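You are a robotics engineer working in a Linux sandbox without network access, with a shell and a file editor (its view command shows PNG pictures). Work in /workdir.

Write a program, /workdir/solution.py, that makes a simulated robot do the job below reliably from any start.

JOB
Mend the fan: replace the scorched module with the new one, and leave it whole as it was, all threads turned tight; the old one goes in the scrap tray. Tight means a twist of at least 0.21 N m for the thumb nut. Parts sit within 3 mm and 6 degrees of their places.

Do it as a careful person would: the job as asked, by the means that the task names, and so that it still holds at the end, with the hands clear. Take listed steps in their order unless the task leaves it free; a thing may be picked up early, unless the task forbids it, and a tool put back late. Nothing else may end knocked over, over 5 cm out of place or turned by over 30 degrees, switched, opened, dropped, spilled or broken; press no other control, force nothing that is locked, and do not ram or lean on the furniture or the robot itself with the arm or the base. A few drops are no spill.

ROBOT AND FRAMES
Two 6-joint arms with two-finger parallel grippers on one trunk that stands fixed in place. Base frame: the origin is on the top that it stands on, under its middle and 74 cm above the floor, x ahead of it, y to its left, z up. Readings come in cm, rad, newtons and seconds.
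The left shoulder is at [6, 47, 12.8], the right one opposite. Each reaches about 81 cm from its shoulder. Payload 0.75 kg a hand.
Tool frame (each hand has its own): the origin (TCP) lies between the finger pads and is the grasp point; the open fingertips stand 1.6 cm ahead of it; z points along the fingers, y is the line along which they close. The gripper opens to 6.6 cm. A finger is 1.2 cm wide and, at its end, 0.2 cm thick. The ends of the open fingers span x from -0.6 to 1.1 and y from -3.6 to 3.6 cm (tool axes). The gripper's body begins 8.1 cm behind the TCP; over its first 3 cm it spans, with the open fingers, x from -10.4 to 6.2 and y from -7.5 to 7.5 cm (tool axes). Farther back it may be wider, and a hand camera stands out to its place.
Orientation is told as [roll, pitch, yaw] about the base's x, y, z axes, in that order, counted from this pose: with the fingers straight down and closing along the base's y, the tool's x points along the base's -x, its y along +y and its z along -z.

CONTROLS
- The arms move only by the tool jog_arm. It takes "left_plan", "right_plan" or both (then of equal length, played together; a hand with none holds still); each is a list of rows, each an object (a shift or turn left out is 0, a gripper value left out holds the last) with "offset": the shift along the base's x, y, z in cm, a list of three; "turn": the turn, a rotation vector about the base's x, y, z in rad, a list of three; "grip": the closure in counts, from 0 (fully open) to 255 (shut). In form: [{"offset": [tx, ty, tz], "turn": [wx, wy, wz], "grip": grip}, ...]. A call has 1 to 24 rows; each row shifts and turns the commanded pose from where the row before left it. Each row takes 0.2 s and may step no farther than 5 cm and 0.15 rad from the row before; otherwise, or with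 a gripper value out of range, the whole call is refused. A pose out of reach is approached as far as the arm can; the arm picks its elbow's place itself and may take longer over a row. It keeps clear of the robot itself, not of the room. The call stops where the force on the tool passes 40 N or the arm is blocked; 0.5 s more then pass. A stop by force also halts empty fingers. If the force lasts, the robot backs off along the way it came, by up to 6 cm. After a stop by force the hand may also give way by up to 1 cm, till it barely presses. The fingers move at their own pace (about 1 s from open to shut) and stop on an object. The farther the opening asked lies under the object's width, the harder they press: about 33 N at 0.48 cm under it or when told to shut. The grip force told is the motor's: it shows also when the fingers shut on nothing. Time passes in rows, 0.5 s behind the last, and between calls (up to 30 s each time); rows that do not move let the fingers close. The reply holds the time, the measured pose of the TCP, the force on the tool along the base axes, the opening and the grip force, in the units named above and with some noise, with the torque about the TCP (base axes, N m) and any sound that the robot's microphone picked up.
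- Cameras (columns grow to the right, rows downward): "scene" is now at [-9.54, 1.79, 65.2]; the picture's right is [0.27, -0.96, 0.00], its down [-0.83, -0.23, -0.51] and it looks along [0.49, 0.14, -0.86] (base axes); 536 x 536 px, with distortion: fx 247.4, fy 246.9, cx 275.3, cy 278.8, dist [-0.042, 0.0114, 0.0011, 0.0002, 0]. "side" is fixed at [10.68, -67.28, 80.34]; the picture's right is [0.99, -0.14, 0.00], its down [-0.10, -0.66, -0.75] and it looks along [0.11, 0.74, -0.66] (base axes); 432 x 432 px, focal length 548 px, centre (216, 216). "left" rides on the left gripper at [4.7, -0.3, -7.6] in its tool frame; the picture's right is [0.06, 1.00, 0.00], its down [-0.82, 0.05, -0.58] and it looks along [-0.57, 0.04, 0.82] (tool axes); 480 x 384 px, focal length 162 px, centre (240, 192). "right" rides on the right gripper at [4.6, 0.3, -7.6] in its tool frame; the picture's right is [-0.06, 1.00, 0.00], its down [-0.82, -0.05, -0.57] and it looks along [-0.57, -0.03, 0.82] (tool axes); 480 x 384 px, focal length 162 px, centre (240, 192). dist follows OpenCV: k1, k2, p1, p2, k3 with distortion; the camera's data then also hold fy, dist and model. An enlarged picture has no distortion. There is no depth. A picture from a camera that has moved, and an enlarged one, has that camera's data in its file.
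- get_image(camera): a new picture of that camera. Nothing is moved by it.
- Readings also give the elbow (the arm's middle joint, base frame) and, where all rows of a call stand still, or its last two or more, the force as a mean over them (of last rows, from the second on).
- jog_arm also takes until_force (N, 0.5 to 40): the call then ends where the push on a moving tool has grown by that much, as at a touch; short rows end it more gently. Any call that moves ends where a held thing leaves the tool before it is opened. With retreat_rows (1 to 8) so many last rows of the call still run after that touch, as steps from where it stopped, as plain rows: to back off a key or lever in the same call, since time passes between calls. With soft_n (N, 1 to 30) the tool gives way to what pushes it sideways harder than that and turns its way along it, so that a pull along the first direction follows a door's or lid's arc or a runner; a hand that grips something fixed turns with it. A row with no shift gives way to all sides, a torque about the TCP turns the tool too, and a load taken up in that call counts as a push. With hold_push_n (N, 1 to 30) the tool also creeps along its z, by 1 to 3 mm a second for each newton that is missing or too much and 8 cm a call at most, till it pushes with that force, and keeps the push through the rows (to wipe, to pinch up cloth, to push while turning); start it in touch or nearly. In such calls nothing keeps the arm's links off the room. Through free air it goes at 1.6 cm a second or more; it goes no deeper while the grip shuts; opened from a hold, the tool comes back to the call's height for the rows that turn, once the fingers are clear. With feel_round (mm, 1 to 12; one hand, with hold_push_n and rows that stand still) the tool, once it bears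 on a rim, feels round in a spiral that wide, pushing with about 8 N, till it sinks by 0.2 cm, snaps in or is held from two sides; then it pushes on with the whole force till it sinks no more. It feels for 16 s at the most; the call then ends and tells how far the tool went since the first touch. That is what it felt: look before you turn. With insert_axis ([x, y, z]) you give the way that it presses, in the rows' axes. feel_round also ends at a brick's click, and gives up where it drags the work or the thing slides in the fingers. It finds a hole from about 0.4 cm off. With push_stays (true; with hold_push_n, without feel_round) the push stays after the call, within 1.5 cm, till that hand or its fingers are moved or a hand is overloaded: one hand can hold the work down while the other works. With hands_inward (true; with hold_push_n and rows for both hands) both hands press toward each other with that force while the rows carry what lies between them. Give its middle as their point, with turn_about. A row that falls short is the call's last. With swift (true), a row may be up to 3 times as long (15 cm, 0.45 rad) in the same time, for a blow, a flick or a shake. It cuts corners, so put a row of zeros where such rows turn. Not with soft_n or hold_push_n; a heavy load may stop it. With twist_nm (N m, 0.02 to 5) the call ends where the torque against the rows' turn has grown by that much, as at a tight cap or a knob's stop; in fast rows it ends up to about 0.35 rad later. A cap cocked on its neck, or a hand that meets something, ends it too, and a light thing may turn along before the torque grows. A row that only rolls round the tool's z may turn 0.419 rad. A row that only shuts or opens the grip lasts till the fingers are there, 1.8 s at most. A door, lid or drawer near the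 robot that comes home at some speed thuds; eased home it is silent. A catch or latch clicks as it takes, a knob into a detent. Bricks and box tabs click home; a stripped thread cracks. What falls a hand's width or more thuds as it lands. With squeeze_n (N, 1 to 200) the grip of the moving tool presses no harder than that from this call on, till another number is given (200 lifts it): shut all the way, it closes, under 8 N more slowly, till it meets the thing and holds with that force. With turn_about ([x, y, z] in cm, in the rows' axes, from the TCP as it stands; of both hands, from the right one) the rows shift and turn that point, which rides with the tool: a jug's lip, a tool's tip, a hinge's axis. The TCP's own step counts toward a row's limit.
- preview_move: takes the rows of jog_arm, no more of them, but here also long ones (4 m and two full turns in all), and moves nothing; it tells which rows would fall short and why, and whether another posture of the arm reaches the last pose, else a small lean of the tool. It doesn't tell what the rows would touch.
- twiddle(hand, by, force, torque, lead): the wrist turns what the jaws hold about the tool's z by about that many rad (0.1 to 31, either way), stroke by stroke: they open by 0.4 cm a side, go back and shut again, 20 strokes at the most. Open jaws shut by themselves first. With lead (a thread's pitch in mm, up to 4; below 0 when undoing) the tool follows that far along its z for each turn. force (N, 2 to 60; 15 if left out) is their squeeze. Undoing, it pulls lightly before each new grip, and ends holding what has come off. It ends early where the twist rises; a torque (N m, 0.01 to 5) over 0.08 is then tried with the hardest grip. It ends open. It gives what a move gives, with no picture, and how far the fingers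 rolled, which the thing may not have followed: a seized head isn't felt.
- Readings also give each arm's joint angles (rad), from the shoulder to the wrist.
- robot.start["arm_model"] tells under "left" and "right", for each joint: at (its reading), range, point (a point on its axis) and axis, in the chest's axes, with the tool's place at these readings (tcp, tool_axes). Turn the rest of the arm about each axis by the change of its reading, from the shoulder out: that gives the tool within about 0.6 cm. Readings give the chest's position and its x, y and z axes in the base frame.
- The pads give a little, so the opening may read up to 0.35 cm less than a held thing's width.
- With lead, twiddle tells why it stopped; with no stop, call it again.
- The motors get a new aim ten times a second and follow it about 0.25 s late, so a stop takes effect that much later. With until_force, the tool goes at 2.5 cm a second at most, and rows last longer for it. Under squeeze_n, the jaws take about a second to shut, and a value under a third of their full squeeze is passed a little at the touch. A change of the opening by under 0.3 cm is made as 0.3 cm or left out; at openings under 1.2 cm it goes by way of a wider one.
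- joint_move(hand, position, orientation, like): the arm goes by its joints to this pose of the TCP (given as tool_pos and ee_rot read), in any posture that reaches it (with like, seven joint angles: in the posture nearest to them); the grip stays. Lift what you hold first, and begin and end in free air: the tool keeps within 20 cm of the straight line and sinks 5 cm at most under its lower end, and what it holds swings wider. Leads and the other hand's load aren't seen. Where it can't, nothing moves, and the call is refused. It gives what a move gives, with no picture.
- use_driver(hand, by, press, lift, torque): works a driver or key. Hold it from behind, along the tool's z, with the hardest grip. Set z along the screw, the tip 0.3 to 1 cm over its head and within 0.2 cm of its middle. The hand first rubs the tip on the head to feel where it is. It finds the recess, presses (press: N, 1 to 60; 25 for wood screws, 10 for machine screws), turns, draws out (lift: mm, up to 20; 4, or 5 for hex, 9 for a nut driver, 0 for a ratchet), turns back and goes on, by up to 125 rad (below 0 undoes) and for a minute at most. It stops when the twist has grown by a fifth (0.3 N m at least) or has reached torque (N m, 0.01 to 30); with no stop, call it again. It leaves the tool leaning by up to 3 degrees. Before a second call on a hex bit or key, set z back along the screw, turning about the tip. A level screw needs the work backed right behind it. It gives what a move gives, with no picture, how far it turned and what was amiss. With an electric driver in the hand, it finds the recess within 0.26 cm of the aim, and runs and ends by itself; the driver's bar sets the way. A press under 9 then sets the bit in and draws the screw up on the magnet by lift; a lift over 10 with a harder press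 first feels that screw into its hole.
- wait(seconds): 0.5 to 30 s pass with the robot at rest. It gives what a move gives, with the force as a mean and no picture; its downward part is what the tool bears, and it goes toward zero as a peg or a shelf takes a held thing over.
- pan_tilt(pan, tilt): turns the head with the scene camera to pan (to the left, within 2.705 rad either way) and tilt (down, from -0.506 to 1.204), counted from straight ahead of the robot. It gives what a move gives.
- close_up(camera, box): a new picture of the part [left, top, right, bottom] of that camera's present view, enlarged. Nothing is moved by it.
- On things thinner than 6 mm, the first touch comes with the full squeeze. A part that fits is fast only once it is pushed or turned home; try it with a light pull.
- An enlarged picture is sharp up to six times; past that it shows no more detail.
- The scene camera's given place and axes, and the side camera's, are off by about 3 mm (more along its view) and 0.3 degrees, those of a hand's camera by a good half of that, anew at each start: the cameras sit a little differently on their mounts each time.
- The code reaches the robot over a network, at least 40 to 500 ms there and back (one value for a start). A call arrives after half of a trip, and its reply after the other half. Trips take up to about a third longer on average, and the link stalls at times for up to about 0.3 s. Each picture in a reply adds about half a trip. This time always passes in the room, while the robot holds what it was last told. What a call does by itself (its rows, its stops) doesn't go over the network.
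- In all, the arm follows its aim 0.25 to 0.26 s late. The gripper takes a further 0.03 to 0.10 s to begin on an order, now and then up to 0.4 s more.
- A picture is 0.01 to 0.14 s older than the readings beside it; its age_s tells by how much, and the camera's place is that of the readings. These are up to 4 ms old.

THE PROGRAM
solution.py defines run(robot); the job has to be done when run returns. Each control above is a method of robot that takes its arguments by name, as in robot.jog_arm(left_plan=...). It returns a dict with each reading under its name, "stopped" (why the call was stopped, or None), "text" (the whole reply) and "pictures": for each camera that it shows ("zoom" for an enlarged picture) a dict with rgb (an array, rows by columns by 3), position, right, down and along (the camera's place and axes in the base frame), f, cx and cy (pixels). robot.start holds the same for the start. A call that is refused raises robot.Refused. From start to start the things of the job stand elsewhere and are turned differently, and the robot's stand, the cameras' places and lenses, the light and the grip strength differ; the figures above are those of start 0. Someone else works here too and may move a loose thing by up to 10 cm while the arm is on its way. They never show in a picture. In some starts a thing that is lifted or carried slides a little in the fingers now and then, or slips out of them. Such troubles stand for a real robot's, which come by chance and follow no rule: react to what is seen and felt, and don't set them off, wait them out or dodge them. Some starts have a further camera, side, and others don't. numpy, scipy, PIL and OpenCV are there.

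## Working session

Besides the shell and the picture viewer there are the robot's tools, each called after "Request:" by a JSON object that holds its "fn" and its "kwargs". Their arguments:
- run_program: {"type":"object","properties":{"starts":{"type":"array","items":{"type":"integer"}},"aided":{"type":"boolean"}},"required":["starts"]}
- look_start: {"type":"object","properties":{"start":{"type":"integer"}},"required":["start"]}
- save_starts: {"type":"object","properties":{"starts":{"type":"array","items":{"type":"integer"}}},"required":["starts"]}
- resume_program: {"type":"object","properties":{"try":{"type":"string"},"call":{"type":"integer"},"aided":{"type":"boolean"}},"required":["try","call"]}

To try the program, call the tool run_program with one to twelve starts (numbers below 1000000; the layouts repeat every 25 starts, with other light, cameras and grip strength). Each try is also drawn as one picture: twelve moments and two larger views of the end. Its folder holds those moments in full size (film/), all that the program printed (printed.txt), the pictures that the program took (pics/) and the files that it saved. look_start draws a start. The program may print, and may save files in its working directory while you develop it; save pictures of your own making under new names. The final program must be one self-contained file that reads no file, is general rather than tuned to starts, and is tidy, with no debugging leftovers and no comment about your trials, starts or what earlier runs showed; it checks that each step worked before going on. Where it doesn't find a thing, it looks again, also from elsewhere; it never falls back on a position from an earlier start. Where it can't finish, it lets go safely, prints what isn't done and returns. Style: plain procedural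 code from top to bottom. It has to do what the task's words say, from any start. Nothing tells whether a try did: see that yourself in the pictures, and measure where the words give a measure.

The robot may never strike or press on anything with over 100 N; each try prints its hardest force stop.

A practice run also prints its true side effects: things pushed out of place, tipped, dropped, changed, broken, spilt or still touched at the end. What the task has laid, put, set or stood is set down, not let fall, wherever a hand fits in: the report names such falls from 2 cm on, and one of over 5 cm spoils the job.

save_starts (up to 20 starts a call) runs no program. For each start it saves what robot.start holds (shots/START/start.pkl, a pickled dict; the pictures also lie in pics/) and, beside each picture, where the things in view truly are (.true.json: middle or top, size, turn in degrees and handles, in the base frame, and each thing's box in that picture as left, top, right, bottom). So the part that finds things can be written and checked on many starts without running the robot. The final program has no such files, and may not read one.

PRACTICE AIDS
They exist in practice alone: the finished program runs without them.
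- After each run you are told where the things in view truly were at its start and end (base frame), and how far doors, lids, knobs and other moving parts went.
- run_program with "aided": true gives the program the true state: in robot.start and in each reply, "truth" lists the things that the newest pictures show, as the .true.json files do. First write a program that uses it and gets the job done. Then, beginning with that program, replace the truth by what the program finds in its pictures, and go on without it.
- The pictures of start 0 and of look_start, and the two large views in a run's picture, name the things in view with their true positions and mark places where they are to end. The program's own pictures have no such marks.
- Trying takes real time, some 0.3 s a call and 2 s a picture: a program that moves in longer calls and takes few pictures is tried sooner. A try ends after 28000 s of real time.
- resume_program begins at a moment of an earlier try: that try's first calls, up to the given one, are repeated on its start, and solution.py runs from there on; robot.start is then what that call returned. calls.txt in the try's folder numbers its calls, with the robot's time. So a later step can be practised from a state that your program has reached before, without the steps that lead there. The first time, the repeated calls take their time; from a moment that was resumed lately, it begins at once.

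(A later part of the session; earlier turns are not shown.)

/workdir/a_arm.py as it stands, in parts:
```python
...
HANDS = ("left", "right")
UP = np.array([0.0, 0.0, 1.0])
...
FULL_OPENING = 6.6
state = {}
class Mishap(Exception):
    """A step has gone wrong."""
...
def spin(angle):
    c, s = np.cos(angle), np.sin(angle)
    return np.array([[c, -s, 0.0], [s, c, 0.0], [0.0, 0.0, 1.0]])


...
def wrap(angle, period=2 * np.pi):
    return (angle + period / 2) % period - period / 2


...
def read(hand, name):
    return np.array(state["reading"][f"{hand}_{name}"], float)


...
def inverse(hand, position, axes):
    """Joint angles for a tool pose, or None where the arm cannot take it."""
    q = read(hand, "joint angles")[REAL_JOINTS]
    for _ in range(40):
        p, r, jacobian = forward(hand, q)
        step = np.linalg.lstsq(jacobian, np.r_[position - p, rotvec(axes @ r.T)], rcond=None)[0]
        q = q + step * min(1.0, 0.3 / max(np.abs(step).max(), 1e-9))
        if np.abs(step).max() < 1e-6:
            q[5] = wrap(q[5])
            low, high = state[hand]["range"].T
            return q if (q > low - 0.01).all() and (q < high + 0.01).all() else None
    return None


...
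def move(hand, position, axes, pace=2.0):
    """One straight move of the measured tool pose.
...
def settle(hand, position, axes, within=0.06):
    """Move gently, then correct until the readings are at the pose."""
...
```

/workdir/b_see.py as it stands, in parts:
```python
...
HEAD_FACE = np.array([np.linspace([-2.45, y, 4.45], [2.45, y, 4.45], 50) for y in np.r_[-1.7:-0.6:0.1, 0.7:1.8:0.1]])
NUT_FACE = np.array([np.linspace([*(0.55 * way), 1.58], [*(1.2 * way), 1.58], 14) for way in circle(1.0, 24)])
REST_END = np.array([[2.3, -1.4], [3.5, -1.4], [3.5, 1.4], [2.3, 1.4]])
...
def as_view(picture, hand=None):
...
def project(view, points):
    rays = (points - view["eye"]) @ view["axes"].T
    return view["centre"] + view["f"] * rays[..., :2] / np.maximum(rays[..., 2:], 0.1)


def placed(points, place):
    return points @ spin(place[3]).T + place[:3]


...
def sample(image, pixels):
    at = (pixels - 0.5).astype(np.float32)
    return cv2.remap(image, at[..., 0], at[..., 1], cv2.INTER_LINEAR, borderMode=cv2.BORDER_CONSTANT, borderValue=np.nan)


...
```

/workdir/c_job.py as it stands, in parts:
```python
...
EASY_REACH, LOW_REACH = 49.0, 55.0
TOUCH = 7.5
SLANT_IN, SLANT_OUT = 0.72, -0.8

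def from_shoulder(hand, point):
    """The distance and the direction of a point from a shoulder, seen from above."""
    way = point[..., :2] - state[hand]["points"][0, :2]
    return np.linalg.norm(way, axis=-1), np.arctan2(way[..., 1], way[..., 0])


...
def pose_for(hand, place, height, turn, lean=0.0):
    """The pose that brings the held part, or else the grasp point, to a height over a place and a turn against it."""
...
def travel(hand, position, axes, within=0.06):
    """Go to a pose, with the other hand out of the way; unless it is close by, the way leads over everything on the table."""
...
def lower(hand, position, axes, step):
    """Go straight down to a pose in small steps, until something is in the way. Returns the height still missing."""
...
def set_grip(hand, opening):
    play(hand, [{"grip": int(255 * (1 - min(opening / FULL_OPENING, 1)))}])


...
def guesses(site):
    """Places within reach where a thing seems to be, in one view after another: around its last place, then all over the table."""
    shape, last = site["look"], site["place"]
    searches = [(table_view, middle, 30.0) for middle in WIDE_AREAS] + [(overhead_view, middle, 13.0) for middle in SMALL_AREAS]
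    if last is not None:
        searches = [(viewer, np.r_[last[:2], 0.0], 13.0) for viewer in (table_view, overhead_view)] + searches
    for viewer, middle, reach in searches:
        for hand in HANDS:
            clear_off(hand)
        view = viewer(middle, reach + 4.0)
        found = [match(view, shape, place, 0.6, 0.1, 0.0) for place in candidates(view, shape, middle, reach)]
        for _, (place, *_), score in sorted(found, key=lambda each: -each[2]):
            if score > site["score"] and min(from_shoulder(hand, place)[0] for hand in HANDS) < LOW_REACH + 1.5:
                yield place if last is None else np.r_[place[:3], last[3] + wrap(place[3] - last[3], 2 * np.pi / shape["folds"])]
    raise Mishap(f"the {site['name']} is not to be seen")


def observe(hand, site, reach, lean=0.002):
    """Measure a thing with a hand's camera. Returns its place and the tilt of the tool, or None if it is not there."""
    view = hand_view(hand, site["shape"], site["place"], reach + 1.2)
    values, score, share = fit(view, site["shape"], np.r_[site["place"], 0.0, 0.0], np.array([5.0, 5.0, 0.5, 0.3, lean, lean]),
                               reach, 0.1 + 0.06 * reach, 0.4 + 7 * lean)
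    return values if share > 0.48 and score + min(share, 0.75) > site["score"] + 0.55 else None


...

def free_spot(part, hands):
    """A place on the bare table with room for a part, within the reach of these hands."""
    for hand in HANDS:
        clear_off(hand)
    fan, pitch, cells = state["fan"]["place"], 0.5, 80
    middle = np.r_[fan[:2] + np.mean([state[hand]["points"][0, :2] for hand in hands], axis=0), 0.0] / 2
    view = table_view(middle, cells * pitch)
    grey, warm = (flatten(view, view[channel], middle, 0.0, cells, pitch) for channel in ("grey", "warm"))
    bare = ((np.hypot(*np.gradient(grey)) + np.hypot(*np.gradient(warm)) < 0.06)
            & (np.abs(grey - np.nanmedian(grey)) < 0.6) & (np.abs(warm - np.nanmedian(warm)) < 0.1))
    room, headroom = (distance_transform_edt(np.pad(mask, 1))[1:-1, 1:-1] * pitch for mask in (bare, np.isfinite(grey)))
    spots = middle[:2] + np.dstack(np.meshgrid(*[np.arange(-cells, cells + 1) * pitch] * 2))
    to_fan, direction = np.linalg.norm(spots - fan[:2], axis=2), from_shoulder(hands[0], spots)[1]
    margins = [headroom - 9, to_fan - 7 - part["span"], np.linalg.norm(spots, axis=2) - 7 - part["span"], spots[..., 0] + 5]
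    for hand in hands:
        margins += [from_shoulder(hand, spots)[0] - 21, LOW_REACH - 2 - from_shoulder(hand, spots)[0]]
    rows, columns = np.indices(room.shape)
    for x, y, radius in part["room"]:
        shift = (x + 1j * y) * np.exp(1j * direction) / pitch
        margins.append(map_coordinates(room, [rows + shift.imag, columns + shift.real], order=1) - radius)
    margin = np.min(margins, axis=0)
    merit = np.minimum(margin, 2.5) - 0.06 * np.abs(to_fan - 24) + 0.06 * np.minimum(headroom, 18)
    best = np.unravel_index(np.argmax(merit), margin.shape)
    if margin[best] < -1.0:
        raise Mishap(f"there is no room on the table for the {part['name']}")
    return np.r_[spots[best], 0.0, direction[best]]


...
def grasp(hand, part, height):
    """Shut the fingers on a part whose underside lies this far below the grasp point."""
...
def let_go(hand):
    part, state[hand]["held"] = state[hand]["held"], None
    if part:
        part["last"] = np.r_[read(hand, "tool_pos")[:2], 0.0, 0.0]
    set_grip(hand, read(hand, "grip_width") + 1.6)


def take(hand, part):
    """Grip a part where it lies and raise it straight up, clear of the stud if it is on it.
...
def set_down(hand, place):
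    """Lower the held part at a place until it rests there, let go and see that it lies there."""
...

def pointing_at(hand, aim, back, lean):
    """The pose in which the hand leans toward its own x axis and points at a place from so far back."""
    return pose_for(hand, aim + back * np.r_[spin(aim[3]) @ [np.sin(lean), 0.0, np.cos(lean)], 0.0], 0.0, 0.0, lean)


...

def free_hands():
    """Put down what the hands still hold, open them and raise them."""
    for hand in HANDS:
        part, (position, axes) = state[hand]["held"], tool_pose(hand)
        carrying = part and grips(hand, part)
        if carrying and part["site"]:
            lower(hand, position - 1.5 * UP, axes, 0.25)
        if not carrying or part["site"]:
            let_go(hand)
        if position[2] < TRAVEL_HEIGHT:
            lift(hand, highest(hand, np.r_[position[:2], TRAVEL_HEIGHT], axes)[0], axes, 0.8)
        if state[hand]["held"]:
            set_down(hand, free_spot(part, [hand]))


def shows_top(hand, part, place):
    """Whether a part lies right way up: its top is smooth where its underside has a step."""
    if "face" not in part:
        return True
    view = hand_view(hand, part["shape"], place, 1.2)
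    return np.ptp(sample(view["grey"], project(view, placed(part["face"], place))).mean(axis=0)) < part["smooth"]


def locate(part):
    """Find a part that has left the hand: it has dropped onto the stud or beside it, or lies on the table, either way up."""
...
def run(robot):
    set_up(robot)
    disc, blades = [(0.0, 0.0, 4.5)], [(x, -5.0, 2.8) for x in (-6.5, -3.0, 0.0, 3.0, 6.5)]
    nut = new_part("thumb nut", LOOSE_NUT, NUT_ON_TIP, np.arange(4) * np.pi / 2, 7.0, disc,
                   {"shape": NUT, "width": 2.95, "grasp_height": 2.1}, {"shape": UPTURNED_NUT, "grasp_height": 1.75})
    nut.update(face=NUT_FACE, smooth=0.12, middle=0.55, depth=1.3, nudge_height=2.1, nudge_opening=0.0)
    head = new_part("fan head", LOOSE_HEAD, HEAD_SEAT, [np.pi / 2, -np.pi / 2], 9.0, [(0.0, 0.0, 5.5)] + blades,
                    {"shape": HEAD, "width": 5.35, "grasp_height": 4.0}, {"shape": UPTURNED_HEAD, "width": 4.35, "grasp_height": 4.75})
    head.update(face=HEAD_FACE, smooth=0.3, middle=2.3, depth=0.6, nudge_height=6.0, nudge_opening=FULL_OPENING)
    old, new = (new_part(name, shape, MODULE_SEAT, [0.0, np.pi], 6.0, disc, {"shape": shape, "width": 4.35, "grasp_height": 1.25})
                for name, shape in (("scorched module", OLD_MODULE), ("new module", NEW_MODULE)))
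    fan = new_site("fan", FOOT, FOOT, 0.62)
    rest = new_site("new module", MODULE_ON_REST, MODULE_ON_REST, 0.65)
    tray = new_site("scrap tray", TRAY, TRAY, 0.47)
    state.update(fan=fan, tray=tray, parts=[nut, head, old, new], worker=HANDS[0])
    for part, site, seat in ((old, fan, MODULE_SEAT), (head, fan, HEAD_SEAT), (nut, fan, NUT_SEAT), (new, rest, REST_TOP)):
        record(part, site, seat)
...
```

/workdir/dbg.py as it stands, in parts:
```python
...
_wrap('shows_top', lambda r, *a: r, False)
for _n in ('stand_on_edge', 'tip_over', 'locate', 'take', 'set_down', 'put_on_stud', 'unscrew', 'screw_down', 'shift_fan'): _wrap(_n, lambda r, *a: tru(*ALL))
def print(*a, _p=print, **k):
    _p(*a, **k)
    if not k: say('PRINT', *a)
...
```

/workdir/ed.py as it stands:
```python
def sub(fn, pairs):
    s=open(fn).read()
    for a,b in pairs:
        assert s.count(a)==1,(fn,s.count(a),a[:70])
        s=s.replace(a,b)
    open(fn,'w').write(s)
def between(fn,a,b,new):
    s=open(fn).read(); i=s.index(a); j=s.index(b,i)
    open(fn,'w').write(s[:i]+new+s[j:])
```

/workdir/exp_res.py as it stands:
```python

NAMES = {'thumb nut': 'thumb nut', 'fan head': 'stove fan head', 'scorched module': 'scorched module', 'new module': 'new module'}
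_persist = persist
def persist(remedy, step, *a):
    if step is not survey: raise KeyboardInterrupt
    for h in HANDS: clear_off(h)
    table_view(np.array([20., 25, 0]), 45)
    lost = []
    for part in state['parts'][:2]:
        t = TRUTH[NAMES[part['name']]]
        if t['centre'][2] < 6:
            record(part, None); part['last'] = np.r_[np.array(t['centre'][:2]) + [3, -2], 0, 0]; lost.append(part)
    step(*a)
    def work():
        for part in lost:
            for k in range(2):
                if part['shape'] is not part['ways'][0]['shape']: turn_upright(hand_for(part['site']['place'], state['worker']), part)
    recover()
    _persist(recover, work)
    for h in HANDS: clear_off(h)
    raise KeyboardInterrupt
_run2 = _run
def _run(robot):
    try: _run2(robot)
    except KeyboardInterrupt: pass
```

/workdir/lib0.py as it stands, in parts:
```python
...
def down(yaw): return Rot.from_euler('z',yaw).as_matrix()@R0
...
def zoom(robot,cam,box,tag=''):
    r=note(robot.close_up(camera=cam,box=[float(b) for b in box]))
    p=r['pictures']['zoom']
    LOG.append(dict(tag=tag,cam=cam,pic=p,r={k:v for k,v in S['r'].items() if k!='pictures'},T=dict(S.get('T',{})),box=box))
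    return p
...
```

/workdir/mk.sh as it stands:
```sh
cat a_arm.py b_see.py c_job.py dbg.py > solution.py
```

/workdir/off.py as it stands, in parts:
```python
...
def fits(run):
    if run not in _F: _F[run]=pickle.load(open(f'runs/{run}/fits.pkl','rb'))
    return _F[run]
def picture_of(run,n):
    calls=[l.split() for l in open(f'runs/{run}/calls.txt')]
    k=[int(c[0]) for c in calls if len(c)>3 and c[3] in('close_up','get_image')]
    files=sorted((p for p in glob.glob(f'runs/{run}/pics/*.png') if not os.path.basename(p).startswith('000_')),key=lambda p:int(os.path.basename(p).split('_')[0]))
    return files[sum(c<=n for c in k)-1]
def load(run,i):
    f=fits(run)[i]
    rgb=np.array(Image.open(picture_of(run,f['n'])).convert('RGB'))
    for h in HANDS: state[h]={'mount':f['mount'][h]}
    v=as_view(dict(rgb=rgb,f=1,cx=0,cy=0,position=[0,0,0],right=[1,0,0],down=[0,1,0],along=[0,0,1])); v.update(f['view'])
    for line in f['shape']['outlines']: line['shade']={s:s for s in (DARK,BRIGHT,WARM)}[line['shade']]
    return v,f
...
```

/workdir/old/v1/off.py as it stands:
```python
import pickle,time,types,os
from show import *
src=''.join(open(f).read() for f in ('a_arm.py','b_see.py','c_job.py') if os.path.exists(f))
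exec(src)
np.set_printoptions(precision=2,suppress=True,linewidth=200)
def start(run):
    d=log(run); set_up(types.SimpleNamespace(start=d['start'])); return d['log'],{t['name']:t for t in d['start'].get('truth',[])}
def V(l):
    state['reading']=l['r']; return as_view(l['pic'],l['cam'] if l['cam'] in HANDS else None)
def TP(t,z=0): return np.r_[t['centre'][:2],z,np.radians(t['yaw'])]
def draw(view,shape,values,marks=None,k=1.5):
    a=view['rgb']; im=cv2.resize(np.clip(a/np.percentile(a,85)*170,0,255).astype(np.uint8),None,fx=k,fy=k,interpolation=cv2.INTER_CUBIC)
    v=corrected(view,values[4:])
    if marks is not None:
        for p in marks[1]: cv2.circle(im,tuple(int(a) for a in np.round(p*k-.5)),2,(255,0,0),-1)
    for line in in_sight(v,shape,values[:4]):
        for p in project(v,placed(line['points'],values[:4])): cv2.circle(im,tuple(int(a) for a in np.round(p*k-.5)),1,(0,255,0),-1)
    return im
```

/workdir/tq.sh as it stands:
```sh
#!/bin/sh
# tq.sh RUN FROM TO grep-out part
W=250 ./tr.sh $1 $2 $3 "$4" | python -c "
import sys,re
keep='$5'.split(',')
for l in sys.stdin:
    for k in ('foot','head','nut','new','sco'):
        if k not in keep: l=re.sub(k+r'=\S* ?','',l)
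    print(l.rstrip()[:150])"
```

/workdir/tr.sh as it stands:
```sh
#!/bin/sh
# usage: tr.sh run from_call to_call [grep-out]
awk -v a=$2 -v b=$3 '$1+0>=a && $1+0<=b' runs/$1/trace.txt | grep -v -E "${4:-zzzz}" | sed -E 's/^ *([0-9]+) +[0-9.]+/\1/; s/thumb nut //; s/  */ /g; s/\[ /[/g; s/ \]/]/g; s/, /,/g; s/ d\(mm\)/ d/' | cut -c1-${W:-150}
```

```bash
cd /workdir && mkdir -p old/v22 && cp a_arm.py b_see.py c_job.py dbg.py old/v22/ && python - <<'E'
from ed import *
sub('a_arm.py',[("""        if np.abs(step).max() < 1e-6:
            q[5] = wrap(q[5])
""","""        if q[4] < 0:
            q[3:] = q[3] + np.pi, -q[4], q[5] + np.pi
        if np.abs(step).max() < 1e-6:
            q[3:] = wrap(q[3:])
""")])
between('c_job.py','def pointing_at(','def free_hands():','''def pointing_at(hand, aim, back, turn, lean):
    """The pose in which the hand, turned against a place and leaning toward its own x axis, points at it from so far back."""
    return pose_for(hand, aim + back * np.r_[spin(aim[3] + turn) @ [np.sin(lean), 0.0, np.cos(lean)], 0.0], 0.0, turn, lean)


def roll_over(hand, part, place, lean, before, after):
    """Grip a part about its middle, which is at one height before and at another after, roll the hand by half a turn and put it down."""
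    position, axes = pointing_at(hand, place + np.r_[before * UP, 0.0], part["depth"], 0.0, lean)
    set_grip(hand, part["width"] + 2.4)
    travel(hand, position - 5.0 * axes[:, 2], axes, 0.3)
    settle(hand, position + 0.5 * UP, axes, 0.1)
    lower(hand, position, axes, 0.2)
    grasp(hand, part, 0.0)
    move(hand, position + 9.0 * UP, axes, 1.0)
    position, axes = pointing_at(hand, place + np.r_[after * UP, 0.0], part["depth"], np.pi, -1.1 * lean)
    move(hand, position + 9.0 * UP, axes)
    settle(hand, position + 2.0 * UP, axes, 0.1)
    lower(hand, position - 1.0 * UP, axes, 0.2)
    let_go(hand)
    move(hand, read(hand, "tool_pos") - 7.0 * axes[:, 2], axes, 0.8)


def turn_upright(hand, part):
    """Carry an upturned part to where the hand has room to lean, stand it on edge there, turn it about and lay it down again."""
    strip = [(-x * np.cos(ASKEW), -x * np.sin(ASKEW), 4.0) for x in (5.0, 9.0, 13.0, 16.0)]
    spot = free_spot(dict(part, room=[(0.0, 0.0, 5.0)] + strip, span=13.0), [hand], 28.0)
    take(hand, part)
    set_down(hand, spot + [0.0, 0.0, 0.0, ASKEW - np.pi / 2])
    site = part["site"]
    overhead, (flat, on_edge) = site["place"], part["middle"]
    part.update(part["ways"][0], site=None, last=overhead)
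    set_grip(hand, FULL_OPENING)
    for back in (10.0, 5.0):
        travel(hand, *pointing_at(hand, np.r_[site["place"][:3] + flat * UP, overhead[3]], back, -np.pi / 2, SLANT), 0.15)
        values = observe(hand, site, 2.0, 0.02)
        if values is None:
            raise Mishap(f"the {part['name']} is not where it was put")
        site["place"] = values[:4]
    slanted = np.r_[site["place"][:3], overhead[3] - np.pi / 2]
    roll_over(hand, part, slanted, SLANT, flat, on_edge)
    roll_over(hand, dict(part, width=2 * flat), overhead, 0.0, on_edge, on_edge)
    roll_over(hand, part, slanted, SLANT, on_edge, flat)
    locate(part)


''')
sub('c_job.py',[("SLANT_IN, SLANT_OUT = 0.72, -0.8","SLANT, ASKEW = 0.73, 0.4"),
("def free_spot(part, hands):","def free_spot(part, hands, nearest=21.0):"),
("from_shoulder(hand, spots)[0] - 21,","from_shoulder(hand, spots)[0] - nearest,"),
("smooth=0.12, middle=0.55, depth=1.3, nudge_height=2.1, nudge_opening=0.0","smooth=0.12, middle=(0.79, 1.5), depth=1.2"),
("smooth=0.3, middle=2.3, depth=0.6, nudge_height=6.0, nudge_opening=FULL_OPENING","smooth=0.3, middle=(2.22, 2.2), depth=0.8"),
("""            if score > site["score"] and min(from_shoulder(hand, place)[0] for hand in HANDS) < LOW_REACH + 1.5:
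""","""            if score > site["score"] and np.hypot(*place[:2]) > 9.0 and 14.0 < nearest < LOW_REACH + 1.5:
"""),
("""        for _, (place, *_), score in sorted(found, key=lambda each: -each[2]):
""","""        for _, (place, *_), score in sorted(found, key=lambda each: -each[2]):
            nearest = min(from_shoulder(hand, place)[0] for hand in HANDS)
""")])
sub('dbg.py',[("'stand_on_edge', 'tip_over',","'roll_over',")])
E
sh mk.sh; cat exp_res.py >> solution.py; python -c "import ast;ast.parse(open('solution.py').read())"; python - <<'E'
import json,glob,numpy as np
# where do things stand relative to the post in all saved starts
import os
for f in sorted(glob.glob('shots/*/pics/*scene*.true.json'))[:1]: print(open(f).read()[:1500])
E
```

```text
{"time_s": 0.0, "things": [{"name": "stove fan foot", "centre": [30.6, 17.6, 6.1], "size": [12.4, 8.4, 12.2], "yaw": -104.0, "tilt": 0, "foot_top_z": [0.0, 12.2], "box": [239, 251, 283, 282]}, {"name": "new module", "centre": [13.4, 6.2, 1.7], "size": [4.4, 4.4, 0.6], "yaw": -118.0, "tilt": 0, "foot_top_z": [1.4, 2.0], "box": [271, 312, 294, 335]}, {"name": "stove fan head", "centre": [28.9, 18.0, 9.0], "size": [15.2, 7.9, 4.5], "yaw": -104.0, "tilt": 0, "foot_top_z": [6.8, 11.3], "box": [227, 234, 274, 271]}, {"name": "thumb nut", "centre": [30.6, 17.6, 12.0], "size": [3.0, 3.0, 1.6], "yaw": -104.0, "tilt": 0, "foot_top_z": [11.2, 12.8], "box": [253, 235, 264, 247]}, {"name": "scrap", "top": [13.3, 28.8, 0.4], "size": [12.4, 9.4], "yaw": -146.0}, {"name": "left curio cabinet left door", "centre": [50.7, -62.7, 26.0], "handles": [[60.0, -76.6, 31.0]], "moves": "turns", "axis": [0.0, 0.0, -1.0], "pivot": [36.8, -50.2, -74.0], "now": 0.0, "shut_open": [0.0, 100.0], "box": [437, 244, 558, 326]}, {"name": "green swivel arm",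 "centre": [49.1, 42.1, 1.2], "size": [19.5, 5.8, 2.4], "yaw": -45.0, "tilt": 0, "foot_top_z": [0.0, 2.4], "box": [184, 193, 237, 224]}, {"name": "scrap tray", "centre": [13.3, 28.8, 1.1], "size": [13.0, 10.0, 2.2], "yaw": -146.0, "tilt": 0, "foot_top_z": [0.0, 2.2], "box": [184, 280, 227, 329]}, {"name": "stove fan leaflet", "centre": [36.7, -8.6, 13.3], "size": [42.0, 19.3, 26.5], "yaw": -134.0, "tilt": 0, "foot_top_z": [0.0, 26.5], "box": [286, 149, 470, 34
```

Request:
{"fn": "resume_program", "kwargs": {"try": "028_start1006", "call": 234, "aided": true}}

```text
start 1006: the program ran to its end; ended at 360 s after 62 calls; force stops 0; side effects: none; picture: runs/034_start1006/film.png
truly, at the start (base frame, cm): stove fan foot middle [28.4, 11.3, 6.1], turned -118.0 degrees; new module middle [14.3, 11.0, 1.7], turned -147.0 degrees; stove fan head middle [26.9, 12.1, 9.0], turned -118.0 degrees; thumb nut middle [28.4, 11.3, 12.0], turned -118.0 degrees; scorched module middle [28.4, 11.3, 6.5], turned -118.0 degrees; scrap top [29.9, 35.4, 0.4], turned -106.0 degrees; scrap tray middle [29.9, 35.4, 1.1], turned -106.0 degrees; left curio cabinet left door middle [50.7, -62.7, 26.0], turned to 0.0 degrees (shut 0.0, open 100.0); green swivel arm middle [49.1, 42.1, 1.2], turned -45.0 degrees; blue swivel arm middle [55.5, 48.4, 1.2], turned -45.0 degrees; module rest middle [14.3, 11.0, 0.7], turned -147.0 degrees; stove fan leaflet middle [42.8, -0.8, 13.3], turned -136.0 degrees; tower knob middle [48.7, 61.0, 1.2], turned -135.0 degrees
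truly, at the end (base frame, cm): stove fan foot middle [28.1, 11.8, 6.1], turned -115.0 degrees; new module middle [14.3, 11.0, 1.7], turned -147.0 degrees; stove fan head middle [26.5, 12.5, 9.0], turned -116.0 degrees; thumb nut middle [9.4, 18.6, 0.8], turned 130.0 degrees; scorched module middle [28.1, 11.7, 6.5], turned -116.0 degrees; scrap top [29.9, 35.4, 0.4], turned -106.0 degrees; left curio cabinet left door middle [50.7, -62.7, 26.0], turned to 0.0 degrees (shut 0.0, open 100.0); scrap tray middle [29.9, 35.4, 1.1], turned -106.0 degrees; green swivel arm middle [49.1, 42.1, 1.2], turned -45.0 degrees; tower knob middle [48.7, 61.0, 1.2], turned -135.0 degrees; blue swivel arm middle [55.5, 48.4, 1.2], turned -45.0 degrees; dog biscuit middle [53.7, 65.1, 0.8], turned -135.0 degrees
truly, parts that move: left curio cabinet left door turns from 0 (shut) to 100 (open) degrees: 0 at the start, 0 to 0 on the way, 0 at the end
```

```bash
cd /workdir && ./tq.sh 034_start1006 0 400 'lift|search' nut | tail -14; cat runs/034_start1006/printed.txt | tail
```

```text
19 fit#0 2 at [0.04 0.15 -0.2] d [0.37 1.5 -1.98] dyaw 0.2 tilt [0. 0.] sc 0.93 sh 0.98
27 fit#1 3 at [28.32 11.73 -0.01] d [2.95 4.83 -0.06] dyaw 0.7 tilt [-0.7 -0.15] sc 0.95 sh 0.86
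32 fit#2 3 at [28.17 11.82 0.] d [-1.46 0.89 0.1] dyaw -0.0 tilt [0.34 0.51] sc 0.98 sh 0.91
41 fit#3 3 at [28.2 11.8 -0.02] d [0.22 -0.19 -0.27] dyaw 0.1 tilt [0.19 0.7] sc 0.92 sh 0.89
45 fit#4 3 at [28.26 11.86 -0.09] d [0.6 0.55 -0.68] dyaw 0.0 tilt [-0.21 0.53] sc 0.96 sh 1.00
45 < calibrate wrist [0.54 -0.42 -0.07] mount [0.39 -0.95 -2.22] [0.14 0.28 0.]
45 > recover
50 > locate thumb nut
55 guess [9.23 18.1 0. 0.12] nut=[9.4,18.6,0.8]/130.0T180
59 fit#5 1 at [9.51 18.83 -0.02] d [2.84 7.27 -0.17] dyaw 1.8 tilt [-0. 0.01] sc 1.00 sh 1.00
60 < shows_top True
60 < locate nut=[9.4,18.6,0.8]/130.0T180
60 < recover nut=[9.4,18.6,0.8]/130.0T180
62 END nut=[9.4,18.6,0.8]/130.0T180
```

```bash
cd /workdir && ls runs/034_start1006/pics runs/032_start1006/pics | tr '\n' ' ' | sed 's/[0-9]*_[a-z]*.json//g' | cut -c1-900; ./tq.sh 032_start1006 40 64 'lift|search' nut | tail -9; python - <<'E'
import cv2,glob,os,numpy as np
from PIL import Image
ims=[]
for r,k in (('034',slice(-2,None)),('032',slice(7,11))):
    fs=sorted((p for p in glob.glob(f'runs/{r}_start1006/pics/*zoom.png')),key=lambda p:int(os.path.basename(p).split('_')[0]))
    print([os.path.basename(f) for f in fs[k]])
    ims+=[cv2.resize(np.array(Image.open(f).convert('RGB')),(300,240)) for f in fs[k]]
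Image.fromarray(np.hstack(ims)).save('v/m.png')
E
```

```text
runs/032_start1006/pics:  1000_zoom.png  1001_zoom.png  1007_zoom.png  1008_zoom.png  1010_zoom.png  1011_zoom.png  1015_scene.png  1016_zoom.png  1020_zoom.png  1021_zoom.png  1023_zoom.png  1024_zoom.png  1026_zoom.png  1027_zoom.png  1031_scene.png  1032_zoom.png  1036_zoom.png  1037_zoom.png  1040_zoom.png  1041_zoom.png  1044_zoom.png  1045_zoom.png  1050_zoom.png  1053_zoom.png  1054_zoom.png  1056_zoom.png  1057_zoom.png  1059_zoom.png  1060_zoom.png  1065_zoom.png  1070_zoom.png  1071_zoom.png  1074_zoom.png  1075_zoom.png  1079_zoom.png  1083_zoom.png  1086_zoom.png  269_zoom.png  270_left.png  271_right.png  273_scene.png  274_zoom.png  276_scene.png  277_zoom.png  279_scene.png  280_zoom.png  282_scene.png  283_zoom.png  288_zoom.png  295_zoom.png  301_zoom.png  306_zoom.png  313_zoom.png  322_scene.png  323_zoom.png  327_zoom.png  328_zoom.png  329_zoom.png  333_scene.png  33
47 > locate thumb nut
52 guess [9.23 18.1 0. 0.12] nut=[9.4,18.6,0.8]/130.0T180
56 fit#5 1 at [9.5 18.81 -0.02] d [2.76 7.14 -0.23] dyaw -2.5 tilt [0. 0.01] sc 1.00 sh 1.00
57 < shows_top False
58 fit#6 1 at [9.53 18.71 -0.06] d [3.03 6.12 -0.6] dyaw -0.2 tilt [-0. 0.02] sc 1.00 sh 1.00
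58 < locate nut=[9.4,18.6,0.8]/130.0T180
58 < recover nut=[9.4,18.6,0.8]/130.0T180
63 < free_spot [-3.39 15.41 0. -1.86]
63 > take thumb nut
['331_zoom.png', '332_zoom.png']
['301_zoom.png', '306_zoom.png', '313_zoom.png', '323_zoom.png']
```

View /workdir/v/m.png

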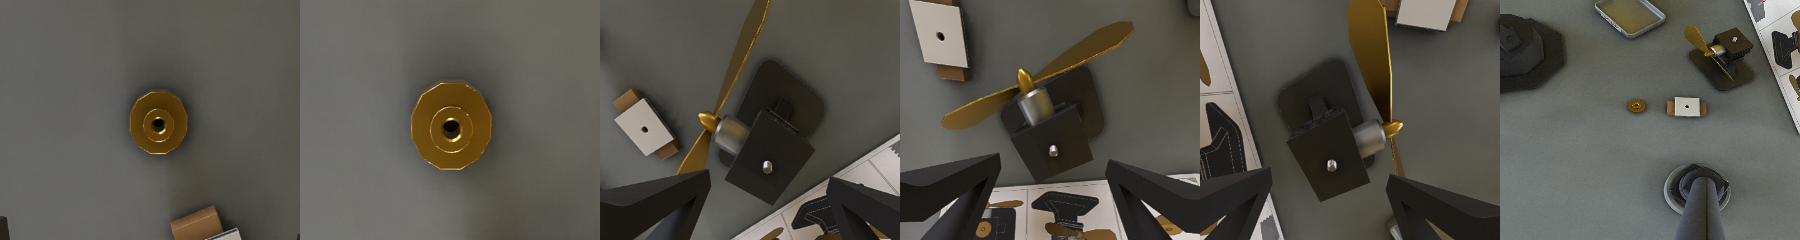

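```bash
cd /workdir && cat > t12.py <<'E'
from off import *
import sys
rows=[]
for run in sorted(os.path.basename(r) for r in glob.glob('runs/0[23]*_start*')):
    if int(run[:3])<24 or not os.path.exists(f'runs/{run}/fits.pkl'): continue
    calls=[l for l in open(f'runs/{run}/calls.txt')]
    try: F=fits(run)
    except Exception: continue
    if int(run[:3])>30: continue
    cnt=0
    for i,f in enumerate(F):
        s=f['shape']
        if s['folds']==12 and len(s['outlines'])==1 and abs(f['values'][2])<1 and f['view']['tcp'][2]>13 and f['share']>.7 and s['outlines'][0]['points'][0,2]>1.5 and 'thumb nut' in f['truth']:
            t=f['truth']['thumb nut']
            v,f=load(run,i)
            g=v['grey']; P=project(v,placed(NUT_FACE,f['values'][:4]))
            a=sample(g,P)
            b=sample(cv2.GaussianBlur(g,(0,0),1.0),P)
            rows.append((run,i,int(t.get('tilt',0)),np.ptp(a.mean(0)),np.median(np.ptp(a,axis=1)),np.median(np.ptp(b,axis=1)),np.percentile(np.ptp(a,axis=1),75),round(v['f']),round(v['tcp'][2])))
            cnt+=1
            if cnt>2: break
    _F=None
up=np.array([r[3:7] for r in rows if r[2]<10]); print(len(up),'upright max',up.max(0).round(3),'med',np.median(up,0).round(3))
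for r in rows:
    if r[2]>10: print(r[:3],np.round(r[3:7],3),r[7:])
E
python t12.py; python - <<'E'
exec(open('/workdir/off.py').read().split("if __name__")[0])
for run,pic in (('034_start1006',332),('032_start1006',328)):
    f=fits(run)[5]
    for pic in (pic-1,):
        rgb=np.array(Image.open(f'runs/{run}/pics/{pic}_zoom.png').convert('RGB'))
        for h in HANDS: state[h]={'mount':f['mount'][h]}
        v=as_view(dict(rgb=rgb,f=1,cx=0,cy=0,position=[0,0,0],right=[1,0,0],down=[0,1,0],along=[0,0,1])); v.update(f['view'])
        g=v['grey']; P=project(v,placed(NUT_FACE,f['values'][:4])); a=sample(g,P); b=sample(cv2.GaussianBlur(g,(0,0),1.0),P)
        print(run,np.ptp(a.mean(0)),np.median(np.ptp(a,axis=1)),np.median(np.ptp(b,axis=1)),np.percentile(np.ptp(a,axis=1),75),v['f'])
E
```

```text
19 upright max [0.03 0.11 0.06 0.12] med [0.01 0.04 0.03 0.05]
('027_start1010', 50, 180) [0.29 0.49 0.35 0.76] (698, 19)
('027_start1010', 51, 180) [0.29 0.62 0.44 0.72] (620, 15)
('028_start1006', 20, 180) [0.36 0.52 0.41 0.84] (506, 18)
('028_start1006', 21, 180) [0.24 0.43 0.33 0.73] (629, 15)
('028_start1012', 21, 180) [0.42 0.49 0.34 0.71] (516, 19)
('028_start1012', 22, 180) [0.32 0.44 0.3  0.86] (621, 15)
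034_start1006 0.29573417 0.45576572 0.28652334 0.7420933 697.6
032_start1006 0.31223893 0.42780137 0.30432796 0.8453064 701.4
```

```bash
cd /workdir && python - <<'E'
exec(open('/workdir/off.py').read().split("if __name__")[0])
import json
ims=[]
for run,pic in (('034_start1006',332),('032_start1006',328)):
    f=fits(run)[5]
    rgb=np.array(Image.open(f'runs/{run}/pics/{pic}_zoom.png').convert('RGB'))
    j=json.load(open(f'runs/{run}/pics/{pic}_zoom.json')); j0=json.load(open(f'runs/{run}/pics/{pic-1}_zoom.json'))
    print({k:j[k] for k in j if k in('f','cx','cy','position','age_s')},{k:j0[k] for k in j0 if k in('f','cx','cy','position','age_s')})
    for h in HANDS: state[h]={'mount':f['mount'][h]}
    v=as_view(dict(rgb=rgb,f=1,cx=0,cy=0,position=[0,0,0],right=[1,0,0],down=[0,1,0],along=[0,0,1])); v0=dict(f['view']); v.update(v0); v.update(f=j['f'],centre=np.array([j['cx'],j['cy']]))
    g=v['grey']; P=project(v,placed(NUT_FACE,f['values'][:4])); a=sample(g,P); b=sample(cv2.GaussianBlur(g,(0,0),1.0),P)
    print(run,np.ptp(a.mean(0)),np.median(np.ptp(a,axis=1)),np.median(np.ptp(b,axis=1)),np.percentile(np.ptp(a,axis=1),75),v['f'])
    im=rgb.copy()
    for p in P.reshape(-1,2): im[int(p[1]),int(p[0])]=(0,255,0)
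    ims.append(cv2.resize(im[100:300,140:340],None,fx=2,fy=2))
Image.fromarray(np.hstack(ims)).save('v/m.png')
E
```

```text
{'position': [8.32, 22.44, 25.71], 'f': 973.2, 'cx': 213.0, 'cy': 652.8, 'age_s': 0.028} {'position': [8.33, 22.44, 25.72], 'f': 697.6, 'cx': 233.5, 'cy': 520.6, 'age_s': 0.054}
034_start1006 0.14333153 0.3414836 0.29241133 0.57101583 973.2
{'position': [8.45, 22.57, 26.19], 'f': 973.2, 'cx': 219.6, 'cy': 669.6, 'age_s': 0.042} {'position': [8.45, 22.57, 26.19], 'f': 701.4, 'cx': 237.4, 'cy': 534.9, 'age_s': 0.024}
032_start1006 0.1936512 0.33651638 0.2684307 0.79544544 973.2
```

View /workdir/v/m.png

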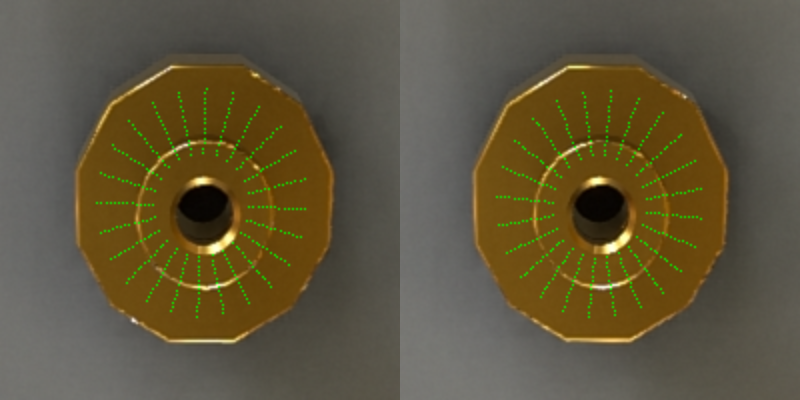

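```bash
cd /workdir && cat > t12.py <<'E'
from off import *
import off
from scipy.ndimage import gaussian_filter
rows=[]
for run in sorted(os.path.basename(r) for r in glob.glob('runs/0[23]*_start*')):
    if not 24<=int(run[:3])<=30 or not os.path.exists(f'runs/{run}/fits.pkl'): continue
    F=fits(run); cnt=0
    for i,f in enumerate(F):
        s=f['shape']
        if s['folds']==1 and len(s['outlines'])==2 and abs(f['values'][2])<1 and f['view']['tcp'][2]>15 and f['share']>.48 and f['score']>.6 and 'stove fan head' in f['truth']:
            t=f['truth']['stove fan head']
            if np.hypot(*(np.array(t['centre'][:2])-f['values'][:2]))>3.5: continue
            v,f=load(run,i)
            g=v['grey']; P=project(v,placed(HEAD_FACE,f['values'][:4]))
            a=sample(g,P)
            b=sample(cv2.GaussianBlur(g,(0,0),1.0),P)
            rows.append((run,i,int(t.get('tilt',0)),np.ptp(a.mean(0)),np.median(np.ptp(a,axis=1)),np.median(np.ptp(b,axis=1)),round(v['f']),round(f['score'],2)))
            cnt+=1
            if cnt>3 and run[:3]!='030': break
    off._F.clear()
up=np.array([r[3:6] for r in rows if r[2]<10]); print(len(up),'upright max',np.sort(up,axis=0)[-5:].round(3),'med',np.median(up,0).round(3))
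for r in rows:
    if r[2]>10: print(r[:3],np.round(r[3:6],3),r[6:])
E
python t12.py
```

```text
45 upright max [[0.15 0.21 0.15]
 [0.16 0.21 0.16]
 [0.16 0.22 0.16]
 [0.17 0.23 0.16]
 [0.19 0.26 0.17]] med [0.11 0.16 0.11]
```

```bash
cd /workdir && python - <<'E'
from ed import *
between('off.py','def picture_of(','def load(','''def picture_of(run,n):
    calls=[l.split() for l in open(f'runs/{run}/calls.txt')]
    calls=[c for c in calls if c and c[0].isdigit()]
    n+=len(calls)-int(open(f'runs/{run}/trace.txt').read().strip().split('\\n')[-1].split()[0])
    k=[int(c[0]) for c in calls if len(c)>3 and c[3] in('close_up','get_image')]
    files=sorted((p for p in glob.glob(f'runs/{run}/pics/*.png') if not os.path.basename(p).startswith('000_')),key=lambda p:int(os.path.basename(p).split('_')[0]))
    return files[-1-sum(c>n for c in k)]
''')
E
python - <<'E'
exec(open('/workdir/off.py').read().split("if __name__")[0])
for run in ['033_start1020']+[f'030_start{k}' for k in (1020,1021,1022,1023,1024,1026,1028,1030)]:
    for i,f in enumerate(fits(run)):
        t=f['truth'].get('stove fan head')
        if t and t.get('tilt',0)>100 and f['shape']['folds']==1 and len(f['shape']['outlines'])==2 and f['view']['tcp'][2]>15 and np.hypot(*(np.array(t['centre'][:2])-f['values'][:2]))<3.5 and f['score']>.5:
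            v,f=load(run,i); g=v['grey']; P=project(v,placed(HEAD_FACE,f['values'][:4])); a=sample(g,P); b=sample(cv2.GaussianBlur(g,(0,0),1.0),P)
            print(run,i,t['tilt'],f['shape']['outlines'][0]['points'][:,0].max().round(1),np.round([np.ptp(a.mean(0)),np.median(np.ptp(b,axis=1)),f['score'],f['share']],2))
    _F.clear()
E
```

```text
033_start1020 6 179 2.7 [0.92 0.84 0.91 0.7 ]
033_start1020 7 179 2.2 [0.78 0.77 0.88 0.8 ]
033_start1020 8 179 2.2 [1.   0.96 0.74 0.88]
```

```bash
cd /workdir && python - <<'E'
from ed import *
sub('c_job.py',[("""    return np.ptp(sample(view["grey"], project(view, placed(part["face"], place))).mean(axis=0)) < part["smooth"]
""","""    profiles = sample(cv2.GaussianBlur(view["grey"], (0, 0), 1.0), project(view, placed(part["face"], place)))
    return np.median(np.ptp(profiles, axis=1)) < part["smooth"]
"""),("smooth=0.12","smooth=0.14")])
sub('b_see.py',[("[*(1.2 * way), 1.58], 14)","[*(1.2 * way), 1.58], 24)")])
E
sh mk.sh; cat exp_res.py >> solution.py
```

```text
(no output)
```

Request:
{"fn": "resume_program", "kwargs": {"try": "028_start1006", "call": 234, "aided": true}}

```text
start 1006: the program ran to its end; ended at 613 s after 227 calls; force stops 0; side effects: none; picture: runs/035_start1006/film.png
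truly, at the start (base frame, cm): stove fan foot middle [28.4, 11.3, 6.1], turned -118.0 degrees; new module middle [14.3, 11.0, 1.7], turned -147.0 degrees; stove fan head middle [26.9, 12.1, 9.0], turned -118.0 degrees; thumb nut middle [28.4, 11.3, 12.0], turned -118.0 degrees; scorched module middle [28.4, 11.3, 6.5], turned -118.0 degrees; scrap top [29.9, 35.4, 0.4], turned -106.0 degrees; scrap tray middle [29.9, 35.4, 1.1], turned -106.0 degrees; left curio cabinet left door middle [50.7, -62.7, 26.0], turned to 0.0 degrees (shut 0.0, open 100.0); green swivel arm middle [49.1, 42.1, 1.2], turned -45.0 degrees; blue swivel arm middle [55.5, 48.4, 1.2], turned -45.0 degrees; module rest middle [14.3, 11.0, 0.7], turned -147.0 degrees; stove fan leaflet middle [42.8, -0.8, 13.3], turned -136.0 degrees; tower knob middle [48.7, 61.0, 1.2], turned -135.0 degrees
truly, at the end (base frame, cm): stove fan foot middle [28.1, 11.8, 6.1], turned -115.0 degrees; new module middle [14.3, 11.0, 1.7], turned -147.0 degrees; stove fan head middle [26.5, 12.5, 9.0], turned -116.0 degrees; thumb nut middle [35.6, 59.4, 0.8], turned -103.0 degrees; scorched module middle [28.1, 11.7, 6.5], turned -116.0 degrees; scrap top [29.9, 35.4, 0.4], turned -106.0 degrees; left curio cabinet left door middle [50.7, -62.7, 26.0], turned to 0.0 degrees (shut 0.0, open 100.0); scrap tray middle [29.9, 35.4, 1.1], turned -106.0 degrees; green swivel arm middle [49.1, 42.1, 1.2], turned -45.0 degrees; tower knob middle [48.7, 61.0, 1.2], turned -135.0 degrees; blue swivel arm middle [55.5, 48.4, 1.2], turned -45.0 degrees; dog biscuit middle [53.7, 65.1, 0.8], turned -135.0 degrees
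truly, parts that move: left curio cabinet left door turns from 0 (shut) to 100 (open) degrees: 0 at the start, 0 to 0 on the way, 0 at the end
```

```bash
cd /workdir && ./tq.sh 035_start1006 55 400 'lift|search|fit#' nut | head -50
```

```text
59 > locate thumb nut
64 guess [9.23 18.1 0. 0.12] nut=[9.4,18.6,0.8]/130.0T180
69 < shows_top False
70 < locate nut=[9.4,18.6,0.8]/130.0T180
70 < recover nut=[9.4,18.6,0.8]/130.0T180
75 < free_spot [35.61 59.41 0. 0.4]
75 > take thumb nut
89 < lower left -0.06 side [0.05 -0.16] tcp [9.57 18.71 1.74] F [0. -0.5 2.6] Tz -0.03
90 < grasp w 2.93 tcp [9.58 18.74 1.66] F [0.3 4.2 4.] Tz 0.01 nut=[9.4,18.6,0.8]/130.0T180
94 < take nut=[9.4,18.6,2.7]/130.0T180
94 > set_down
105 < lower left 0.07 side [0.2 0.94] tcp [35.6 59.51 2.67] F [1.6 0. 3.9] Tz -0.05
110 < lower left 1.65 side [0. 0.14] tcp [35.58 59.43 1.75] F [-2.9 -0.7 3.8] Tz -0.07
115 < lies_at True
115 < set_down nut=[35.6,59.5,0.8]/169.0T180
130 > roll_over thumb nut
137 < lower left 0.03 side [-0.4 -0.12] tcp [35.05 58.84 1.77] F [2.3 -1.2 2.8] Tz 0.21
138 < grasp w 2.93 tcp [35.08 58.87 1.76] F [-2.3 -0.3 8.3] Tz 0.0 nut=[35.6,59.6,0.8]/168.0T180
155 < lower left 1.04 side [0.75 0.43] tcp [35.12 58.85 2.43] F [-1.5 -1.6 0.6] Tz 0.01
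157 < roll_over nut=[35.1,60.1,1.5]/-44.0T90
157 > roll_over thumb nut
165 < lower left -0.01 side [-0.19 -0.13] tcp [35.59 59.4 2.84] F [1.7 0.9 4.5] Tz 0.05
166 < grasp w 1.56 tcp [35.6 59.45 2.82] F [2.4 0.6 4.6] Tz -0.01 nut=[35.0,60.1,1.5]/-44.0T90
182 < lower left 0.96 side [0.21 0.57] tcp [35.63 59.47 2.81] F [1.6 1.1 2.9] Tz 0.02
184 < roll_over nut=[36.2,59.0,1.5]/136.0T90
184 > roll_over thumb nut
198 < lower left -0.10 side [0.4 -2.52] tcp [35.13 58.6 2.35] F [3.1 -0.9 -0.5] Tz 0.08
199 < grasp w 2.93 tcp [35.14 58.6 2.28] F [1.2 0.5 2.5] Tz -0.02 nut=[35.8,59.4,1.5]/136.0T90
214 < lower left 1.27 side [1.45 0.23] tcp [35.19 58.83 1.95] F [-0.4 1.4 0.4] Tz -0.21
216 < roll_over nut=[35.6,59.4,0.8]/-103.0
216 > locate thumb nut
221 guess [35.36 58.95 0. 0.12] nut=[35.6,59.4,0.8]/-103.0
225 < shows_top True
225 < locate nut=[35.6,59.4,0.8]/-103.0
227 END nut=[35.6,59.4,0.8]/-103.0
```

Request:
{"fn": "resume_program", "kwargs": {"try": "030_start1020", "call": 475, "aided": true}}

```text
start 1020: the program ran to its end; ended at 1052 s after 245 calls; force stops 0; side effects: sf head was dropped, not set down; picture: runs/036_start1020/film.png
truly, at the start (base frame, cm): stove fan foot middle [23.3, 12.7, 6.1], turned -107.0 degrees; new module middle [4.8, 7.8, 1.7], turned -138.0 degrees; stove fan head middle [21.7, 13.2, 9.0], turned -107.0 degrees; thumb nut middle [23.3, 12.7, 12.0], turned -107.0 degrees; scorched module middle [23.3, 12.7, 6.5], turned -107.0 degrees; scrap top [20.7, 32.3, 0.4], turned -158.0 degrees; scrap tray middle [20.7, 32.3, 1.1], turned -158.0 degrees; green swivel arm middle [49.1, 42.1, 1.2], turned -45.0 degrees; left curio cabinet left door middle [50.7, -62.7, 26.0], turned to 0.0 degrees (shut 0.0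, open 100.0); blue swivel arm middle [55.5, 48.4, 1.2], turned -45.0 degrees; tower knob middle [48.7, 61.0, 1.2], turned -135.0 degrees; model car middle [55.5, -52.7, 9.0], turned 120.0 degrees; stove fan leaflet middle [27.9, -8.9, 13.3], turned -135.0 degrees; dog biscuit middle [53.7, 65.1, 0.8], turned -135.0 degrees
truly, at the end (base frame, cm): stove fan foot middle [23.1, 12.8, 6.1], turned -107.0 degrees; new module middle [4.8, 7.8, 1.7], turned -138.0 degrees; stove fan head middle [36.5, 56.1, 2.2], turned -49.0 degrees; thumb nut middle [0.1, 18.9, 0.8], turned 9.0 degrees; scorched module middle [23.1, 12.8, 6.5], turned -107.0 degrees; scrap top [20.7, 32.3, 0.4], turned -158.0 degrees; left curio cabinet left door middle [50.7, -62.7, 26.0], turned to 0.0 degrees (shut 0.0, open 100.0); scrap tray middle [20.7, 32.3, 1.1], turned -158.0 degrees; green swivel arm middle [49.4, 42.4, 1.2], turned -45.0 degrees; model car middle [55.5, -52.7, 9.0], turned 120.0 degrees; tower knob middle [48.7, 61.0, 1.2], turned -135.0 degrees; stove fan leaflet middle [27.9, -8.9, 13.3], turned -135.0 degrees; blue swivel arm middle [55.5, 48.4, 1.2], turned -45.0 degrees
truly, parts that move: left curio cabinet left door turns from 0 (shut) to 100 (open) degrees: 0 at the start, 0 to 0 on the way, 0 at the end
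```

```bash
cd /workdir && ./tq.sh 036_start1020 45 400 'lift|search|fit#' head | head -50
```

```text
49 < calibrate wrist [0.92 0.45 -0.16] mount [-0.32 0.83 -1.28] [0.09 0.38 0.]
49 > recover
57 > locate thumb nut
62 guess [0.23 19.12 0. 0.12] head=[47.0,32.9,2.2]/-72.0T179
67 < shows_top True
67 < locate head=[47.0,32.9,2.2]/-72.0T179
67 > locate fan head
72 guess fan head [45.02 32.1 0. 1.92] head=[47.0,32.9,2.2]/-72.0T179
77 < shows_top False
78 < locate head=[47.0,32.9,2.2]/-72.0T179
78 < recover head=[47.0,32.9,2.2]/-72.0T179
83 < free_spot [37.49 57.36 0. 0.32]
83 > take fan head
103 < grasp fan head w 4.38 tcp [45.04 32. 5.75] F [5.9 -1.6 -0.6] Tz -0.04
107 < take head=[46.9,32.7,3.8]/-72.0T179
107 > set_down
118 < lower left 0.09 side [0.42 -1.] tcp [37.51 57.29 5.95] F [0.6 -0.7 2.5] Tz -0.01
121 < lower left 2.36 side [1.62 0.4] tcp [37.63 57.43 5.72] F [-6.6 -2.7 3.8] Tz 0.1
125 < lies_at True
125 < set_down head=[36.1,56.0,2.2]/132.0T179
138 > roll_over fan head
146 < lower left -0.19 side [-0.34 -0.5] tcp [36.58 56.06 2.81] F [1.5 0.6 3.9] Tz -0.1
147 < grasp fan head w 5.35 tcp [36.53 56.17 2.78] F [2. 2.1 1.7] Tz -0.17
168 < lower left 0.78 side [1.78 0.88] tcp [36.76 56.17 2.72] F [1.2 -1.2 -2.9] Tz -0.02
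170 < roll_over head=[37.7,57.2,4.0]/-49.0T90
170 > roll_over fan head
180 < lower left -0.11 side [-0.49 -0.47] tcp [37.44 57.31 3.76] F [-2.5 -0.4 2.6] Tz 0.01
181 < grasp fan head w 4.38 tcp [37.39 57.34 3.67] F [-1.5 -0.7 1.2] Tz -0.02
199 < lower left 0.89 side [0.51 0.13] tcp [37.54 57.37 3.76] F [-5.8 -2. 4.2] Tz 0.07
201 < roll_over head=[37.3,57.6,4.0]/131.0T90
201 > roll_over fan head
213 < lower left 0.04 side [-0.74 0.4] tcp [36.54 56.15 3.02] F [-1.8 1.6 1.3] Tz -0.18
214 < grasp fan head w 5.35 tcp [36.59 56.17 3.03] F [0.4 0.2 2.5] Tz 0.0
231 < lower left 1.63 side [1.38 0.58] tcp [36.72 56.14 3.59] F [-3.6 0. 4.4] Tz -0.12
233 < roll_over head=[36.5,56.1,2.2]/-49.0
233 > locate fan head
238 guess fan head [38.34 57.44 0. -0.81] head=[36.5,56.1,2.2]/-49.0
243 < shows_top True
243 < locate head=[36.5,56.1,2.2]/-49.0
245 END head=[36.5,56.1,2.2]/-49.0
```

```bash
cd /workdir && sh mk.sh && mkdir -p old/v23 && cp a_arm.py b_see.py c_job.py dbg.py old/v23/
```

```text
(no output)
```

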